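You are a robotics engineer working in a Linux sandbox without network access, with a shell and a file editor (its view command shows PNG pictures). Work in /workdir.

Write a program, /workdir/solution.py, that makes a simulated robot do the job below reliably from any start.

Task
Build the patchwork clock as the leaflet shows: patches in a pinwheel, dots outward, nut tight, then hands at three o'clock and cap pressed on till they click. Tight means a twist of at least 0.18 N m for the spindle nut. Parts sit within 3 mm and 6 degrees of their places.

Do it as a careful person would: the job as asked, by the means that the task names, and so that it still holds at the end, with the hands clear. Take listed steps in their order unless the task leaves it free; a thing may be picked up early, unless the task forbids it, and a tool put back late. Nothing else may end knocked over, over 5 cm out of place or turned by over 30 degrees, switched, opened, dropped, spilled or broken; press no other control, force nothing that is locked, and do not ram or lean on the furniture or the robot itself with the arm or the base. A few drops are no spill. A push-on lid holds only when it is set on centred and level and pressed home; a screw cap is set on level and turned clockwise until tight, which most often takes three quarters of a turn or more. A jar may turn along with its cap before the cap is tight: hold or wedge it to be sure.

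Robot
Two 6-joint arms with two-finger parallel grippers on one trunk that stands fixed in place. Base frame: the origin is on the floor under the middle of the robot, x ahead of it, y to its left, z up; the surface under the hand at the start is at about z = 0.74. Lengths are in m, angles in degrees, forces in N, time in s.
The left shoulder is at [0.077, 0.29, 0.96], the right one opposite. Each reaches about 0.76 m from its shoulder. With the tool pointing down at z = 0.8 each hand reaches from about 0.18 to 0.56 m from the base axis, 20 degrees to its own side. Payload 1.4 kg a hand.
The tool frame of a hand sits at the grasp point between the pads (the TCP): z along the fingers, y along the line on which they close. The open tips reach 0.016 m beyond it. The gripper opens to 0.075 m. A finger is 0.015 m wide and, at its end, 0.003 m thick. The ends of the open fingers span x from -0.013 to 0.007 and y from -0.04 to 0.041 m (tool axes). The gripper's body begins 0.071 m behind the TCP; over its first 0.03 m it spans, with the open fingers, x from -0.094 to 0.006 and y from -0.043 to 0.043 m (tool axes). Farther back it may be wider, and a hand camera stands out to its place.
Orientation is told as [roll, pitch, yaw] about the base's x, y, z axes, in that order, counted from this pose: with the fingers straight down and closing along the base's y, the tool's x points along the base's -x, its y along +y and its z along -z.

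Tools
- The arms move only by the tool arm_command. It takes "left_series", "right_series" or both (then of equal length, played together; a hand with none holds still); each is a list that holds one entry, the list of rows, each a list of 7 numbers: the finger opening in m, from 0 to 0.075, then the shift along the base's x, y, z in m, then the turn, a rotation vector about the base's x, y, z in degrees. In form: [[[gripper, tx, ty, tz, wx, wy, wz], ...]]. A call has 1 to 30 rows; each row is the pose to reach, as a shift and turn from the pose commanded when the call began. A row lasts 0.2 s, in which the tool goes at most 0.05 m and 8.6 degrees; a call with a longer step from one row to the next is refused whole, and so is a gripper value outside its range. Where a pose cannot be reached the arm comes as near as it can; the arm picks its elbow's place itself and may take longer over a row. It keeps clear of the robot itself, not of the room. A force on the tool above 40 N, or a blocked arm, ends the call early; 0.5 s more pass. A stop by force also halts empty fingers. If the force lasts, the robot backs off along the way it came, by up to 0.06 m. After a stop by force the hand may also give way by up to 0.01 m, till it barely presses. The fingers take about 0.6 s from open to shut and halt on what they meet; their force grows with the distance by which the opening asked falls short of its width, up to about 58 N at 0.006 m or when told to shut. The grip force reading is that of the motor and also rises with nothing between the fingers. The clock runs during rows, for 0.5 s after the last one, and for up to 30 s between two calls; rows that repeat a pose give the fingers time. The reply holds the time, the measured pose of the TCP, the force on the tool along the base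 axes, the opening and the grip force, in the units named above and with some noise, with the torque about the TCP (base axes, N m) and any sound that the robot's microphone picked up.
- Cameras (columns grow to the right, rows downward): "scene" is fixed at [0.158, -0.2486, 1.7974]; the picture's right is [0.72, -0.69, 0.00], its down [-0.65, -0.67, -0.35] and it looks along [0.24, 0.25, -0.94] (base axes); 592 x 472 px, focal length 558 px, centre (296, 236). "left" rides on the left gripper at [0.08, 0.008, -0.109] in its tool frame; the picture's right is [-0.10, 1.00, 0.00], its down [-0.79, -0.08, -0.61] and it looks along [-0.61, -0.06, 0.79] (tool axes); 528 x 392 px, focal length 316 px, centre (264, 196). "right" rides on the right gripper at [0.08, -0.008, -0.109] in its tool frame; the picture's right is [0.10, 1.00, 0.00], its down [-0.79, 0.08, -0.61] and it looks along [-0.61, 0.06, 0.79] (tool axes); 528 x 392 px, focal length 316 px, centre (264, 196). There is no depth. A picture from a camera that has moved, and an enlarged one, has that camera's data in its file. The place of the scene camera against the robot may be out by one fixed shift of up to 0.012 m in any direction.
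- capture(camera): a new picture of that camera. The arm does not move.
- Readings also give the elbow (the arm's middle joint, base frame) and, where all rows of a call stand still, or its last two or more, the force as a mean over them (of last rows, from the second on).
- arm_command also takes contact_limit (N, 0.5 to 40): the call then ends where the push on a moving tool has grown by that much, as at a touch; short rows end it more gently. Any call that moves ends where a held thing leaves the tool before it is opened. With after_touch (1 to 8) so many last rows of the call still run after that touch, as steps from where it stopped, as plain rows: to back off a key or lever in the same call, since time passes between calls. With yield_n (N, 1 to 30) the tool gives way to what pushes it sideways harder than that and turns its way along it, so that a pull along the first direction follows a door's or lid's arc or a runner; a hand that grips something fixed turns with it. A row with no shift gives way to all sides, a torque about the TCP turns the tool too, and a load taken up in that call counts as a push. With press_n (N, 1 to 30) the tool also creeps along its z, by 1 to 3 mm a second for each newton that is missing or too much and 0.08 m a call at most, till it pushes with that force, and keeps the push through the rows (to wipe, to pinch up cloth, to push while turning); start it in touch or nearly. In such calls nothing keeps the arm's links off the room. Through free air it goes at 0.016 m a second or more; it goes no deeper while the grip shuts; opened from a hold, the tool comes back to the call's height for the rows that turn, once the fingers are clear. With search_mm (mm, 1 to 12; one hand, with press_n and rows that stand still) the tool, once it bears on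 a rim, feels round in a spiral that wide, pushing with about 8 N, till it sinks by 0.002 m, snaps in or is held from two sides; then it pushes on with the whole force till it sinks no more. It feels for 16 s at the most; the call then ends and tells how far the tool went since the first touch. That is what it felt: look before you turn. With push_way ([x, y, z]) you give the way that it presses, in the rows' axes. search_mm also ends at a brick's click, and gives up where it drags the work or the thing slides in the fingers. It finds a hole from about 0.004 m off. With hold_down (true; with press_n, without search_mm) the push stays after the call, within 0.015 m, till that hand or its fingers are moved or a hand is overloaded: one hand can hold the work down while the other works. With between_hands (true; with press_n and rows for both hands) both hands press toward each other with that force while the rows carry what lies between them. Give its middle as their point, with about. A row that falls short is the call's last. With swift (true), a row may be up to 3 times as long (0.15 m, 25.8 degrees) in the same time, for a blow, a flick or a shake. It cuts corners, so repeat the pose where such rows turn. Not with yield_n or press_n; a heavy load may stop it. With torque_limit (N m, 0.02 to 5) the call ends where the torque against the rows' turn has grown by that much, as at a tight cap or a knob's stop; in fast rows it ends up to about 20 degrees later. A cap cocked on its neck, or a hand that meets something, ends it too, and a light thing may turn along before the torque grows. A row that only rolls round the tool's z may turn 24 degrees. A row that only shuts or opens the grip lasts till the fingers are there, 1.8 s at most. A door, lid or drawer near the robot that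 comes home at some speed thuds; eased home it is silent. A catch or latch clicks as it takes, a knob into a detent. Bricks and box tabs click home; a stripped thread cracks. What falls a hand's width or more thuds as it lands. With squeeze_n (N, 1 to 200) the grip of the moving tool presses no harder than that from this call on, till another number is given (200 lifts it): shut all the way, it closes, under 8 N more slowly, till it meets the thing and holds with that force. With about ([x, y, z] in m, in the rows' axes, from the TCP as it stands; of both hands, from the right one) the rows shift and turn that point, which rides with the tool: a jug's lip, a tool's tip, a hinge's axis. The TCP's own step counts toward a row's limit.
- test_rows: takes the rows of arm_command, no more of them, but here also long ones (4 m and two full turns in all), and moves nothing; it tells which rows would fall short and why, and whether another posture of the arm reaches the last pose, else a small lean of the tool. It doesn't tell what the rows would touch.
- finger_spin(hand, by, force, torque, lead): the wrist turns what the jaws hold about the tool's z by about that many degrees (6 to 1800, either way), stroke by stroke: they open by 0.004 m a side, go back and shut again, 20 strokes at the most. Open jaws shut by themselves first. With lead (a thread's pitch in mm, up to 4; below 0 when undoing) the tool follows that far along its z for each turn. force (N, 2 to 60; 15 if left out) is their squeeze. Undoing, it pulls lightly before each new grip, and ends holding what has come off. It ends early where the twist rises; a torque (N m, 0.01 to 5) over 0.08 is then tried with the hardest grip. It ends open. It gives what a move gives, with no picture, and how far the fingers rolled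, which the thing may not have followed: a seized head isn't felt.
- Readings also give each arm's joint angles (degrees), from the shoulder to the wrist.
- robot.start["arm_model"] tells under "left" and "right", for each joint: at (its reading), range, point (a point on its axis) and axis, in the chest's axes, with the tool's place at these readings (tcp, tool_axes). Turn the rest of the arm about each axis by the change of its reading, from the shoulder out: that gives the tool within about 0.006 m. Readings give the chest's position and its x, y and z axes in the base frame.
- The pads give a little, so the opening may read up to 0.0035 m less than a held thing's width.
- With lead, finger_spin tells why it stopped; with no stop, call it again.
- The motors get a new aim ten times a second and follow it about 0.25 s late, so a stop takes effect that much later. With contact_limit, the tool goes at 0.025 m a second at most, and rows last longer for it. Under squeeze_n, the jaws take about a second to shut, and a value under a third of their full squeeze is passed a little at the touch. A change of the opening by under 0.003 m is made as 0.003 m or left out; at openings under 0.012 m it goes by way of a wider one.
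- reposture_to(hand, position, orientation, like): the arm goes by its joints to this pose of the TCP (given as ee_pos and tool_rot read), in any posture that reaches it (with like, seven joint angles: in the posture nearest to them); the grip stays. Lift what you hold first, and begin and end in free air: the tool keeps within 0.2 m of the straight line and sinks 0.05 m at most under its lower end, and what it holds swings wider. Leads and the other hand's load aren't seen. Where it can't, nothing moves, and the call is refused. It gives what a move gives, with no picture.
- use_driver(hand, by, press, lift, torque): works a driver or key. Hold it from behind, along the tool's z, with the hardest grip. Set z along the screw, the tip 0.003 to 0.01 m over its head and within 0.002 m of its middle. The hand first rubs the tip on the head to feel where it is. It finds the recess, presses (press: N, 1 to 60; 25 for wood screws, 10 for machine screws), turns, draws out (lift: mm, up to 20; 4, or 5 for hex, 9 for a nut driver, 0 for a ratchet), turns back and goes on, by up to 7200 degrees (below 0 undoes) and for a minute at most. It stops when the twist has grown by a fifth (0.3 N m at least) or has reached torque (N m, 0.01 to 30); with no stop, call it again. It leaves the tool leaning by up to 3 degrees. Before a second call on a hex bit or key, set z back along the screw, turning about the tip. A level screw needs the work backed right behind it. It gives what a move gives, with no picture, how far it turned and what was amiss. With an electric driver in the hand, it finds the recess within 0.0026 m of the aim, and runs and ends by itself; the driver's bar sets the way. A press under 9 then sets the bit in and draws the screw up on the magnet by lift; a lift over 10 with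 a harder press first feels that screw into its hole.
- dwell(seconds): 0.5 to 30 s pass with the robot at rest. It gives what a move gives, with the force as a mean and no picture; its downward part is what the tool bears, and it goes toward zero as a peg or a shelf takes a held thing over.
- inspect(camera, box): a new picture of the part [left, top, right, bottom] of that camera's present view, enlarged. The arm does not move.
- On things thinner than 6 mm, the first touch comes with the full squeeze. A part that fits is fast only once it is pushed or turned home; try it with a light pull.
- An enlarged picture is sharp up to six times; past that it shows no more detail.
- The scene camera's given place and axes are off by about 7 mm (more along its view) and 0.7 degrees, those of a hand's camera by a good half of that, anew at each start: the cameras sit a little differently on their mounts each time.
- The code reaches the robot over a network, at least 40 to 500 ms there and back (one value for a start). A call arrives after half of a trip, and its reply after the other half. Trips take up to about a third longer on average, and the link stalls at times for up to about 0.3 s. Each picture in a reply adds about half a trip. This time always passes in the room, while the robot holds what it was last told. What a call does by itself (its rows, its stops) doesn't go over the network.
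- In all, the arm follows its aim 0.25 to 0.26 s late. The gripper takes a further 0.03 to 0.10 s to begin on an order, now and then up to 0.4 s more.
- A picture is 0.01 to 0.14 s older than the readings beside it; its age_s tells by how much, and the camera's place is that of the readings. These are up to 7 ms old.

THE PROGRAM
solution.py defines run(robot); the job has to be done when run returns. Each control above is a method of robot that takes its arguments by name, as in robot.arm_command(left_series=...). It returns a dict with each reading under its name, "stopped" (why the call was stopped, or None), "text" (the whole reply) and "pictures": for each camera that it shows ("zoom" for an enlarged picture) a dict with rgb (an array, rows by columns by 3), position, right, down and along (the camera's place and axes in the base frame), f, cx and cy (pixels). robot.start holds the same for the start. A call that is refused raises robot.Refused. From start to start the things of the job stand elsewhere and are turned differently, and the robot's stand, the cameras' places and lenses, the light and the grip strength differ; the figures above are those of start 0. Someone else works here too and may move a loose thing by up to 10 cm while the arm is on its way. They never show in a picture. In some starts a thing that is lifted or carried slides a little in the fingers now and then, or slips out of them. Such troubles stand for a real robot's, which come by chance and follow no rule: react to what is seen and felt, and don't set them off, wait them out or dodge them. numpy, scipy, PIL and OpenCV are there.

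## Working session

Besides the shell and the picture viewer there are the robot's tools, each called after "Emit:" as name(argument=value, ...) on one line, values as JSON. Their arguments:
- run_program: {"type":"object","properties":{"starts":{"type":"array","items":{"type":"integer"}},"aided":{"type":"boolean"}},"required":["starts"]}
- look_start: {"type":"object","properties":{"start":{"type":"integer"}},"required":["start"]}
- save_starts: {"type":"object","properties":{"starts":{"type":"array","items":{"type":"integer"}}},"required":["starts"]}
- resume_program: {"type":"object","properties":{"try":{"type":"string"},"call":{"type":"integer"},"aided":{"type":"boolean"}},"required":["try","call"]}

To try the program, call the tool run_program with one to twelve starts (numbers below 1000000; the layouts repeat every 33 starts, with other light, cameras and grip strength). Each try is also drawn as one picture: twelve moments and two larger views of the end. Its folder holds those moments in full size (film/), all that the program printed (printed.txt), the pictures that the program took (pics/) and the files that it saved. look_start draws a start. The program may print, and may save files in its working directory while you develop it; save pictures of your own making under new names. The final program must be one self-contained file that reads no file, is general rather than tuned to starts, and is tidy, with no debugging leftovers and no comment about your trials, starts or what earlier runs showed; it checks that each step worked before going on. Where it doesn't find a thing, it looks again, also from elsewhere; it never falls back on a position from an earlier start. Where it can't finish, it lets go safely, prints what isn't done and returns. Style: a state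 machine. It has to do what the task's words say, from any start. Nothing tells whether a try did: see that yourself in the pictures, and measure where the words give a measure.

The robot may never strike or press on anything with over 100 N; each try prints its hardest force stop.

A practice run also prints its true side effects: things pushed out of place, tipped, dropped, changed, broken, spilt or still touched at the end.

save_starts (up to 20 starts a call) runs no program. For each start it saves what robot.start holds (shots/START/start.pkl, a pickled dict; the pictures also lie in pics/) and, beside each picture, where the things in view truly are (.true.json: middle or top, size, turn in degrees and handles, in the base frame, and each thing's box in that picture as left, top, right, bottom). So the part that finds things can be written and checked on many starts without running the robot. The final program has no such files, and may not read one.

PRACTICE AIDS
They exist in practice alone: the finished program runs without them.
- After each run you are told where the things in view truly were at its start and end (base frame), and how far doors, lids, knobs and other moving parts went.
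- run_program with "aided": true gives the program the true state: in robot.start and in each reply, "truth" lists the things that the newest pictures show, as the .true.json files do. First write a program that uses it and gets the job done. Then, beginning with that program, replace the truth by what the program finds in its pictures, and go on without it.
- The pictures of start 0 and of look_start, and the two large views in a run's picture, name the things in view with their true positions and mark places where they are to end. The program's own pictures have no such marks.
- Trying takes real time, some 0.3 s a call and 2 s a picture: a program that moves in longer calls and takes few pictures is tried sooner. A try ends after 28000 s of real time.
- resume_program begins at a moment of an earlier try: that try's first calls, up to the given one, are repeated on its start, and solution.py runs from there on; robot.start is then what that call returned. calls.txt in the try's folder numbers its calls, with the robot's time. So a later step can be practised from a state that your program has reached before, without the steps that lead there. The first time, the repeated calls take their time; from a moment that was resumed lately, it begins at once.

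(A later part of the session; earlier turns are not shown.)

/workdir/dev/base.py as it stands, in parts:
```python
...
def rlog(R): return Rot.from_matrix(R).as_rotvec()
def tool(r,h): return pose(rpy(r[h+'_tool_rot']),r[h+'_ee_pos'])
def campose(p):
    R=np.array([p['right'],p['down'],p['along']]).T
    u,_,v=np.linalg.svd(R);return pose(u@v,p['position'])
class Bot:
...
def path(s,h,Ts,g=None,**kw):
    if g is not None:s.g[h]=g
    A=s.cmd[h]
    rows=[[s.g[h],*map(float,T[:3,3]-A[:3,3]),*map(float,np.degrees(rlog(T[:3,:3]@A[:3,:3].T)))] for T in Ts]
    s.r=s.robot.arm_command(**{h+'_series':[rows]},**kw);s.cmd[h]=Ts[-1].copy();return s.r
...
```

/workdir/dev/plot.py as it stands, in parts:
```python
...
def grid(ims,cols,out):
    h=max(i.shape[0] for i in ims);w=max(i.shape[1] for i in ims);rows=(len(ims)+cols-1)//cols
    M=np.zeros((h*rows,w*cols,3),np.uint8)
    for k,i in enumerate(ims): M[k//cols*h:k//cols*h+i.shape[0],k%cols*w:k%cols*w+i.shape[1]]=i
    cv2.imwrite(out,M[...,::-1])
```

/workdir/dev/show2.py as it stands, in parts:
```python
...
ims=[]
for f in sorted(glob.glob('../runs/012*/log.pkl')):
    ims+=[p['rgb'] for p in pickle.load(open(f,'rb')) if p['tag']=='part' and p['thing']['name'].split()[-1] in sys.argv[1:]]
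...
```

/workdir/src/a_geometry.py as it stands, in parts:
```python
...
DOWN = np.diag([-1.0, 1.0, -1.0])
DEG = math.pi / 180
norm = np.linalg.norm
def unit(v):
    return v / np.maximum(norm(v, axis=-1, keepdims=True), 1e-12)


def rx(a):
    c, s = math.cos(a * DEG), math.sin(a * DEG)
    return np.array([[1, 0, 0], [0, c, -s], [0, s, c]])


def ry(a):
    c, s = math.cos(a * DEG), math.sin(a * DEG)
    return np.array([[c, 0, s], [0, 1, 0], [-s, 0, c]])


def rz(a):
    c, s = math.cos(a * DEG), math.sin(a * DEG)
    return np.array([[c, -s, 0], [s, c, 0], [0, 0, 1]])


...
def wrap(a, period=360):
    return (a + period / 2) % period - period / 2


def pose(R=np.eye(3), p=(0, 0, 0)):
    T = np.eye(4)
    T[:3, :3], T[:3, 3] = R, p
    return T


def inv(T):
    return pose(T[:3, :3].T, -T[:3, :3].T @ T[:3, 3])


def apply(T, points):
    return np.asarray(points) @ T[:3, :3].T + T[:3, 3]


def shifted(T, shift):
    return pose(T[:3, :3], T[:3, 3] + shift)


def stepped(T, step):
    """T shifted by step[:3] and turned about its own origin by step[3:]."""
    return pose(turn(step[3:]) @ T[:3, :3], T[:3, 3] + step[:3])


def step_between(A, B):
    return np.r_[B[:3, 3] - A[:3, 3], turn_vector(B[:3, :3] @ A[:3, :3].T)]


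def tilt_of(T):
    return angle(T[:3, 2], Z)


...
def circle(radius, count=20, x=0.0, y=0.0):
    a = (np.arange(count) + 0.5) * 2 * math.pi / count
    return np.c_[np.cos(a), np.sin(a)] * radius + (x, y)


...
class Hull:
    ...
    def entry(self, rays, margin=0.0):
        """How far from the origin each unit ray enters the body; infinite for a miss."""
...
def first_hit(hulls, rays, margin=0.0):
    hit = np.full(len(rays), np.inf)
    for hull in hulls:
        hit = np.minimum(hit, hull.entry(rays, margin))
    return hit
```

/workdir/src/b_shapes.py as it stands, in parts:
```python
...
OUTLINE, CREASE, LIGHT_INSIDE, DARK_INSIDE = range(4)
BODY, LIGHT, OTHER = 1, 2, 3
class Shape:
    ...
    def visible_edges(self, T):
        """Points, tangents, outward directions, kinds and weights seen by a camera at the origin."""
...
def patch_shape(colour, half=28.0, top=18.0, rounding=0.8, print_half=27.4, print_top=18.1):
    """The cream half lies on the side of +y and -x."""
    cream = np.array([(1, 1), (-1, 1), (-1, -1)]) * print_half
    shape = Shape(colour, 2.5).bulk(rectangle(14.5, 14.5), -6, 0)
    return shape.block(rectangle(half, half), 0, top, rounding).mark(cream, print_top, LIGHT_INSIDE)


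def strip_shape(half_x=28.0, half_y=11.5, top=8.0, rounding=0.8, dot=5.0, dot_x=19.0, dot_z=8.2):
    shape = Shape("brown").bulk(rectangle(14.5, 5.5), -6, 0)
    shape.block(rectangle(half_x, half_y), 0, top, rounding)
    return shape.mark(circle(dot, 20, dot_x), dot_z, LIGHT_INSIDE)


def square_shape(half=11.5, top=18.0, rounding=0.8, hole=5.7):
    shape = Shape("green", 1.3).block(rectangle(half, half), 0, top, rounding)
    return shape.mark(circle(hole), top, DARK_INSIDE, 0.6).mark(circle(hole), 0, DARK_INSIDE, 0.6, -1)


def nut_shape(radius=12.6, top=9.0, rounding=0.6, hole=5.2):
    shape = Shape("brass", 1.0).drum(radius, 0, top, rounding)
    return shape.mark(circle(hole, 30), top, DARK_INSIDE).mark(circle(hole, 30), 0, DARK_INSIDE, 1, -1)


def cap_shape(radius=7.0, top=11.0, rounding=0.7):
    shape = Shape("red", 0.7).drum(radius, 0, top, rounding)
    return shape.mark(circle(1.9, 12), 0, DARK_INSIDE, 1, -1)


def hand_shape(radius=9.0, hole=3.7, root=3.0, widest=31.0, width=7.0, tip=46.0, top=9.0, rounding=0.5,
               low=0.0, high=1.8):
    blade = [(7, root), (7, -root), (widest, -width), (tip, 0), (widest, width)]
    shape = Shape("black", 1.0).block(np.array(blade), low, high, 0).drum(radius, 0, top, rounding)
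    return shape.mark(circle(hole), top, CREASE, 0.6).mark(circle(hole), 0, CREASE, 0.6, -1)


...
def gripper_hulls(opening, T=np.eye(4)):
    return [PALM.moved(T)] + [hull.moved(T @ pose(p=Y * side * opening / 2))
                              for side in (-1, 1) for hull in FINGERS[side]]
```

View /workdir/dev/m1.png

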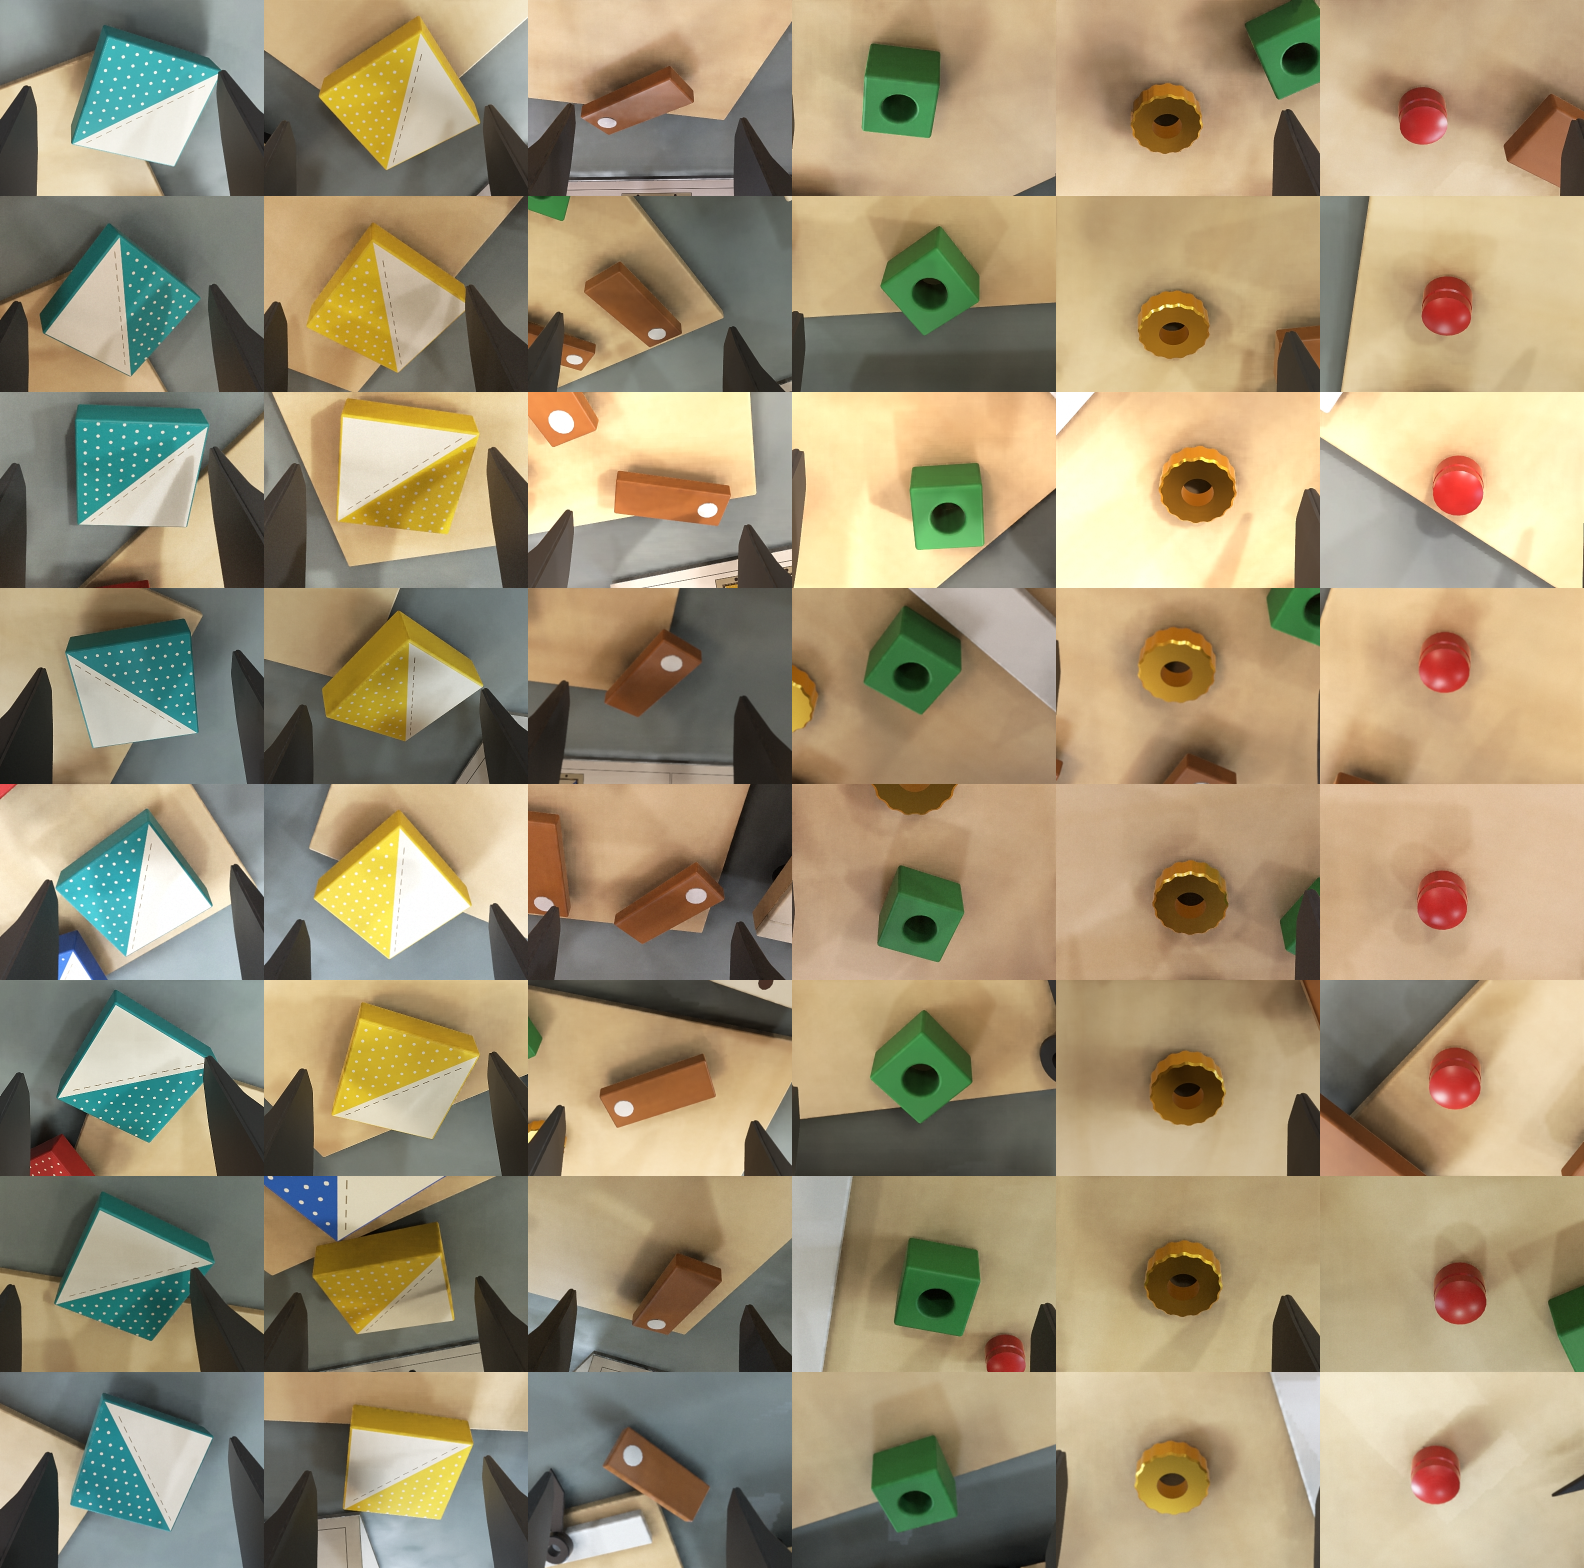

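```bash
cd /workdir/src && cat > c_vision.py <<'E'
from b_shapes import *  #DEV


# ---------------------------------------------------------------- seeing

# Range of hue, weights of log red, green and blue that give the strength, and its least value.
COLOURS = {
    "red": ((-25, 10), (1, -1, 0), 0.45),
    "brown": ((8, 31), (2, -2, 0), 0.5),
    "brass": ((22, 60), (0.4, 0.4, -0.8), 0.5),
    "yellow": ((38, 64), (0, 1, -1), 0.5),
    "green": ((95, 157), (-1, 1, 0), 0.25),
    "teal": ((158, 200), (-1, 1, 0), 0.35),
    "blue": ((205, 245), (-1, 0, 1), 0.45),
}
BLACKEST_OTHER = 0.62


def sample(image, pixels):
    pixels = pixels.astype(np.float32)
    return cv2.remap(image, pixels[..., 0], pixels[..., 1], cv2.INTER_LINEAR, borderMode=cv2.BORDER_REPLICATE)


class View:
    """A picture, the camera's pose in the room, and the bodies that hide things from it."""

    def __init__(self, picture, camera, blockers=()):
        self.rgb = np.ascontiguousarray(picture["rgb"], np.uint8)
        self.image = cv2.GaussianBlur(self.rgb.astype(np.float32), (0, 0), 0.8)
        self.f, self.centre = picture["f"], np.array([picture["cx"], picture["cy"]]) - 0.5
        self.size = np.array(self.rgb.shape[1::-1])
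        self.camera, self.blockers = camera, list(blockers)
        self._strengths = {}

    def project(self, points):
        return self.f * points[..., :2] / np.maximum(points[..., 2:], 1.0) + self.centre

    def rays(self, pixels):
        flat = (np.asarray(pixels, float) - self.centre) / self.f
        return unit(np.concatenate([flat, np.ones_like(flat[..., :1])], -1))

    def on_level(self, pixels, z):
        """Where the pixels' rays meet the level z of the room."""
        rays, eye = self.rays(pixels) @ self.camera[:3, :3].T, self.camera[:3, 3]
        return eye + rays * (z - eye[2]) / np.minimum(rays[..., 2:], -1e-3)

    def contains(self, pixels, margin=4):
        return ((pixels > margin) & (pixels < self.size - 1 - margin)).all(-1)

    def strength(self, colour):
        """How strongly each pixel shows a colour, and the least that a thing of that colour shows."""
        if colour not in self._strengths:
            if colour in COLOURS:
                (low, high), weights, least = COLOURS[colour]
                hue = cv2.cvtColor(self.image, cv2.COLOR_RGB2HSV)[..., 0]
                gate = np.clip(((high - low) / 2 + 3 - np.abs(wrap(hue - (low + high) / 2))) / 3, 0, 1)
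                value = gate * cv2.transform(cv2.log(self.image + 10), np.array([weights], np.float32))
            elif colour == "black":
                value, least = -cv2.log((cv2.max(self.image[..., 0], self.image[..., 1]) + 10) / 265), BLACKEST_OTHER
            else:
                value, least = cv2.log((self.image[..., 2 if colour == "white" else 0] + 10) / 265), -1.6
            self._strengths[colour] = value, least
        return self._strengths[colour]

    def paint(self, canvas, corners, value, origin=(0, 0), scale=1.0):
        pixels = np.clip((self.project(corners) - origin) * scale, -2e4, 2e4)
        cv2.fillConvexPoly(canvas, cv2.convexHull(np.rint(pixels * 8).astype(np.int32)), value, shift=3)

    def hidden(self):
        if "hidden" not in self._strengths:
            mask = np.zeros(self.rgb.shape[:2], np.uint8)
            for hull in self.blockers:
                self.paint(mask, hull.corners, 1)
            self._strengths["hidden"] = cv2.dilate(mask, np.ones((int(self.f / 70) | 1,) * 2, np.uint8)) > 0
        return self._strengths["hidden"]

    def draw(self, shape, T, origin, scale, size):
        """A small picture of the labels that the shape would show."""
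        canvas, eye = np.zeros((size, size), np.uint8), inv(T)[:3, 3]
        order = range(len(shape.pieces))
        for i in order if eye[2] > 0 else reversed(order):
            self.paint(canvas, apply(T, shape.pieces[i].corners), shape.labels[i], origin, scale)
        for corners, normal, label in shape.marks:
            if label == LIGHT and (eye - corners[0]) @ normal > 0:
                self.paint(canvas, apply(T, corners), label, origin, scale)
        return canvas


class Edges:
    """The edges of a shape at a pose, each matched to the likeliest edge of the picture near it."""

    def __init__(self, view, shape, T, reach):
        points, tangent, out, kind, weight = shape.visible_edges(T)
        pixels = view.project(points)
        rays, distance = unit(points), norm(points, axis=1)
        hit = first_hit(view.blockers, rays, 0.5)
        keep = view.contains(pixels) & (hit > distance)
        if shape.colour == "black":
            kind = np.where(np.isfinite(hit), CREASE, kind)
        self.share_seen = weight[keep].sum() / max(weight.sum(), 1e-9)
        self.points, self.pixels, self.kind, self.weight = points[keep], pixels[keep], kind[keep], weight[keep]
        along = unit(view.project(self.points + 0.1 * tangent[keep]) - self.pixels)
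        self.normal = along[:, ::-1] * (1, -1)
        outward = view.project(self.points + 0.1 * out[keep]) - self.pixels
        self.normal *= np.where((self.normal * outward).sum(1) < 0, -1, 1)[:, None]
        self.offset, self.quality = np.zeros((2, len(self.points)))
        if len(self.points):
            self._match(view, shape.colour, along, reach)

    def _match(self, view, colour, along, reach):
        window = int(np.clip(reach / 2.5, 3, 8))
        steps = np.arange(-reach - window, reach + window + 1)
        line = self.pixels[:, None] + steps[:, None] * self.normal[:, None]
        profile = sum(sample(view.image, line + k * along[:, None]) for k in (-1.2, 0, 1.2)) / 3
        slope = norm(np.gradient(profile, axis=1), axis=2)
        middle = np.arange(window, len(steps) - window)

        def sides(values):
            total = np.cumsum(np.pad(values, ((0, 0), (1, 0))), axis=1)
            return ((total[:, middle] - total[:, middle - window]) / window,
                    (total[:, middle + window + 1] - total[:, middle + 1]) / window)

        strength, least = view.strength(colour)
        inner, outer = sides(sample(strength, line))
        light_in, light_out = sides(np.log(profile.min(2) + 10))
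        peak, kind = slope[:, middle], self.kind[:, None]
        own = np.clip((inner - least) / 0.15 + 1, 0, 1)
        contrast = np.select(
            [kind == OUTLINE, kind == LIGHT_INSIDE, kind == DARK_INSIDE],
            [own * (inner - outer), light_in - light_out, light_out - light_in],
            own * (outer > least - 0.1) * 4 * peak / (norm(profile[:, middle], axis=2) + 15))
        quality = np.tanh(np.maximum(contrast, 0) / 0.25) * np.clip((peak - 1.0) / 3, 0, 1)
        quality *= (peak >= slope[:, middle - 1]) & (peak > slope[:, middle + 1])
        best = (quality * np.sqrt(peak) * np.exp(-(steps[middle] / reach) ** 2)).argmax(1)
        rows, at = np.arange(len(best)), middle[best]
        before, here, after = (slope[rows, at + k] for k in (-1, 0, 1))
        self.offset = steps[at] + np.clip((after - before) / np.maximum(4 * here - 2 * (before + after), 1e-6), -1, 1)
        self.quality = quality[rows, best]

    def jacobian(self, view, origin):
        """Pixels of offset for each millimetre and degree of a step of the pose."""
        depth = self.points[:, 2:]
        shift = np.c_[self.normal, -(self.normal * self.points[:, :2] / depth).sum(1)] * view.f / depth
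        return np.c_[shift, np.cross(self.points - origin, shift) * DEG]

    def score(self, tolerance):
        weight = self.weight * np.where(self.kind == CREASE, 0.4, 1)
        found = np.minimum(self.quality / 0.25, 1) * np.exp(-(self.offset / tolerance) ** 2 / 2)
        return (weight * found).sum() / (weight.sum() + 2)


class Fit:
    """The pose of a shape in a camera's frame, refined on the edges of the picture."""

    def __init__(self, view, shape, T, slack, spread=(30, 30), prior=None):
        """Searches up to slack millimetres from T; spread is how far it may be from the prior."""
        self.view, self.shape = view, shape
        prior = T if prior is None else prior
        scale = view.f / max(T[2, 3], 30)
        stiffness = np.diag(np.repeat(spread, 3) ** -2.0) if np.ndim(spread) == 1 else spread
        reach, self.noise = min(slack * scale, 45), 0.35 + 0.05 * scale
        last = max(3, int(3 * self.noise))
        reaches = []
        while reach > last:
            reaches.append(int(reach))
            reach *= 0.7
        for reach in reaches + [last] * 3:
            edges = Edges(view, shape, T, reach)
            J, pull, step = edges.jacobian(view, T[:3, 3]), step_between(T, prior), np.zeros(6)
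            for width in np.geomspace(reach * 0.6, max(reach / 6, self.noise), 4):
                weight = edges.weight * edges.quality / (1 + ((edges.offset - J @ step) / width / 1.5) ** 2) ** 2
                weighted = J.T * weight / (2 * width) ** 2
                self.information = weighted @ J
                step = np.linalg.solve(self.information + stiffness, weighted @ edges.offset + stiffness @ pull)
            T = stepped(T, step / max(1, norm(step[3:]) / 10))
        self.T, self.edges = T, Edges(view, shape, T, last)
        self.score, self.share_seen = self.edges.score(1.5 * self.noise), self.edges.share_seen

    @property
    def in_room(self):
        return self.view.camera @ self.T


def blobs(view, colour, level, smallest, largest):
    """The masks of the sharply bounded spots of a colour, of a size in mm2 at a level of the room."""
    strength, least = view.strength(colour)
    sharpness = cv2.morphologyEx(strength, cv2.MORPH_GRADIENT, np.ones((3, 3), np.uint8))
    found = []
    for threshold in least + np.arange(0, 1.5 if colour == "black" else 0.75, 0.12):
        mask = ((strength > threshold) & ~view.hidden()).astype(np.uint8)
        for contour in cv2.findContours(mask, cv2.RETR_LIST, cv2.CHAIN_APPROX_NONE)[0]:
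            area = -cv2.contourArea(contour, True)
            if area < 12:
                continue
            rim = contour[:, 0]
            depth = apply(inv(view.camera), view.on_level(rim.mean(0), level))[2]
            if smallest < area * (depth / view.f) ** 2 < largest:
                found.append((np.percentile(sharpness[rim[:, 1], rim[:, 0]], [15, 50]).sum() * area ** 0.25, contour))
    kept = []
    for _, contour in sorted(found, key=lambda entry: -entry[0]):
        mask = cv2.drawContours(np.zeros(strength.shape, np.uint8), [contour], 0, 1, -1)
        if all(cv2.countNonZero(mask & other) < 0.6 * cv2.countNonZero(mask | other) for other in kept):
            kept.append(mask)
    return kept


def blob_middle(mask):
    moments = cv2.moments(mask, True)
    return np.array([moments["m10"], moments["m01"]]) / max(moments["m00"], 1), moments["m00"]


def guesses(view, shape, mask, level, rotations):
    """Poses in the camera's frame whose outline covers a spot, the best first, with their overlap."""
    size, centre = 64, shape.corners.mean(0)
    middle, area = blob_middle(mask)
    place = apply(inv(view.camera), view.on_level(middle, level))
    scale = size * place[2] / (view.f * 1.7 * norm(np.ptp(shape.corners, axis=0)))
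    origin = middle - size / 2 / scale
    crop = np.c_[np.eye(2), -origin] * scale
    spot = cv2.warpAffine(mask * 255, crop, (size, size)) > 100
    seen = cv2.warpAffine((~view.hidden()).astype(np.uint8), crop, (size, size)) > 0
    spot = cv2.dilate(spot.astype(np.uint8), np.ones((2, 2), np.uint8)) > 0
    found = []
    for R in rotations:
        R = view.camera[:3, :3].T @ R
        T = pose(R, place - R @ centre)
        for visible in (True, seen):
            drawn_middle, drawn_area = blob_middle(((view.draw(shape, T, origin, scale, size) == BODY) & visible)
                                                   .astype(np.uint8))
            if drawn_area:
                T = shifted(T, np.r_[(size / 2 - drawn_middle) / scale * place[2] / view.f, 0])
        drawn = (view.draw(shape, T, origin, scale, size) == BODY) & seen
        found.append(((drawn & spot).sum() / max((drawn | spot).sum(), 1), T))
    return sorted(found, key=lambda entry: -entry[0])
E
cd ../dev && cat > dv.py <<'E'
import os
os.environ['OPENBLAS_NUM_THREADS']='1';os.environ['OMP_NUM_THREADS']='1'
import sys,pickle,glob,time
sys.path.insert(0,'/workdir/src')
from c_vision import *
from plot import *
np.set_printoptions(precision=2,suppress=True,linewidth=200)
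def campose(p):
    R=np.array([p['right'],p['down'],p['along']]).T
    u,_,v=np.linalg.svd(R);return pose(u@v,np.array(p['position'])*1000)
def toolp(r,h):
    a,b,c=r[h+'_tool_rot'];return pose(rz(c)@ry(b)@rx(a)@DOWN,np.array(r[h+'_ee_pos'])*1000)
def mkview(p):
    C=campose(p);h=p['cam']
    return View(p,C,gripper_hulls(p['r'][h+'_grip_width']*1000,inv(C)@toolp(p['r'],h)))
def overlay(fit,size=300,text='',gain=1,e=None):
    v=fit.view;e=e or fit.edges
    if len(e.pixels)==0: return cv2.resize(v.rgb,(size,size))
    lo,hi=e.pixels.min(0),e.pixels.max(0);c=(lo+hi)/2;s=size/((hi-lo).max()*1.2+8);o=c-size/2/s
    im=cv2.warpAffine(v.rgb,np.c_[np.eye(2),-o]*s,(size,size),flags=cv2.INTER_CUBIC)
    if gain!=1: im=(255*(im/255.)**gain).astype(np.uint8)
    for u,q,d in zip((e.pixels-o)*s,e.quality,e.offset):
        cv2.circle(im,tuple(int(x) for x in np.rint(u*8)),6,(0,255,255) if q>.15 and abs(d)<1.5*fit.noise else (255,0,255),-1,cv2.LINE_AA,3)
    cv2.putText(im,f'{fit.score:.2f} '+text,(3,14),0,.45,(0,0,0),3);cv2.putText(im,f'{fit.score:.2f} '+text,(3,14),0,.45,(255,255,255));return im
E
cat > t8.py <<'E'
from dv import *
SH={'hour strip':strip_shape(),'centre square':square_shape(),'spindle nut':nut_shape(),'spindle cap':cap_shape(),'hour hand':hand_shape(),'minute hand':hand_shape(8,2.7,2.5,50,4.2,68)}
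ims={};out=[]
for f in sorted(glob.glob('../runs/012*/log.pkl')):
    L=[p for p in pickle.load(open(f,'rb')) if p['tag']=='part']
    for i,p in enumerate(L):
        t=p['thing'];n=t['name'];sh=SH.get(n) or patch_shape(['red','teal','yellow','blue'][i]);v=mkview(p);t0=time.time()
        P=np.array(t['centre'])*1000;A=np.prod(sorted(t['size'])[1:])*1e6
        B=[m for m in blobs(v,sh.colour,P[2],A*.15,A*2.5) if norm(v.on_level(blob_middle(m)[0],P[2])-P)<35]
        rots=[rz(y) for y in range(0,360,10)] if 'spindle' not in n else [np.eye(3)]
        if 'hand' in n: rots=[r@rx(a) for r in rots for a in(0,40,-40,90,-90)]
        F=[Fit(v,sh,T,4) for m in B[:2] for s,T in guesses(v,sh,m,P[2],rots)[:5 if 'hand' in n else 2]]
        if not F: print('none',f,n);continue
        b=max(F,key=lambda f:f.score);k=n.split()[-1]
        ims.setdefault(k,[]).append((b.score,overlay(b,250,f"t{tilt_of(b.in_room):.0f}/{t['tilt']} z{apply(b.in_room,(sh.corners.min(0)+sh.corners.max(0))/2)[2]-P[2]:.0f} {time.time()-t0:.1f}s",.6 if k=='hand' else 1)))
        out.append((n,sh.colour,p,b.T,b.score))
pickle.dump(out,open('fits.pkl','wb'))
for k in ims: print(k,np.sort([s for s,_ in ims[k]]))
grid([i for k in ims for s,i in (lambda l:l[:4]+l[-2:])(sorted(ims[k],key=lambda x:x[0]))],6,'m1.png')
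E
time python3 t8.py
```

```text
patch [0.08 0.1  0.25 0.36 0.44 0.48 0.58 0.62 0.64 0.66 0.67 0.68 0.68 0.68 0.69 0.69 0.72 0.73 0.74 0.74 0.74 0.76 0.77 0.78 0.78 0.78 0.79 0.79 0.8  0.81 0.82 0.86]
strip [0.21 0.64 0.66 0.66 0.67 0.72 0.73 0.74 0.75 0.76 0.77 0.77 0.77 0.77 0.78 0.79 0.79 0.8  0.8  0.81 0.82 0.82 0.83 0.83 0.83 0.84 0.84 0.84 0.85 0.86 0.86 0.87]
square [0.48 0.58 0.67 0.68 0.7  0.7  0.81 0.9 ]
nut [0.49 0.52 0.52 0.53 0.56 0.6  0.61 0.66]
hand [0.26 0.43 0.47 0.49 0.49 0.51 0.54 0.57 0.58 0.59 0.59 0.6  0.62 0.63 0.64 0.64 0.65 0.67 0.68 0.69 0.69 0.69 0.72 0.72 0.76 0.77 0.77 0.79 0.82 0.82 0.83 0.85]
cap [0.55 0.58 0.59 0.61 0.63 0.66 0.72 0.72]
real	0m18.102s
user	0m17.701s
sys	0m0.380s
```

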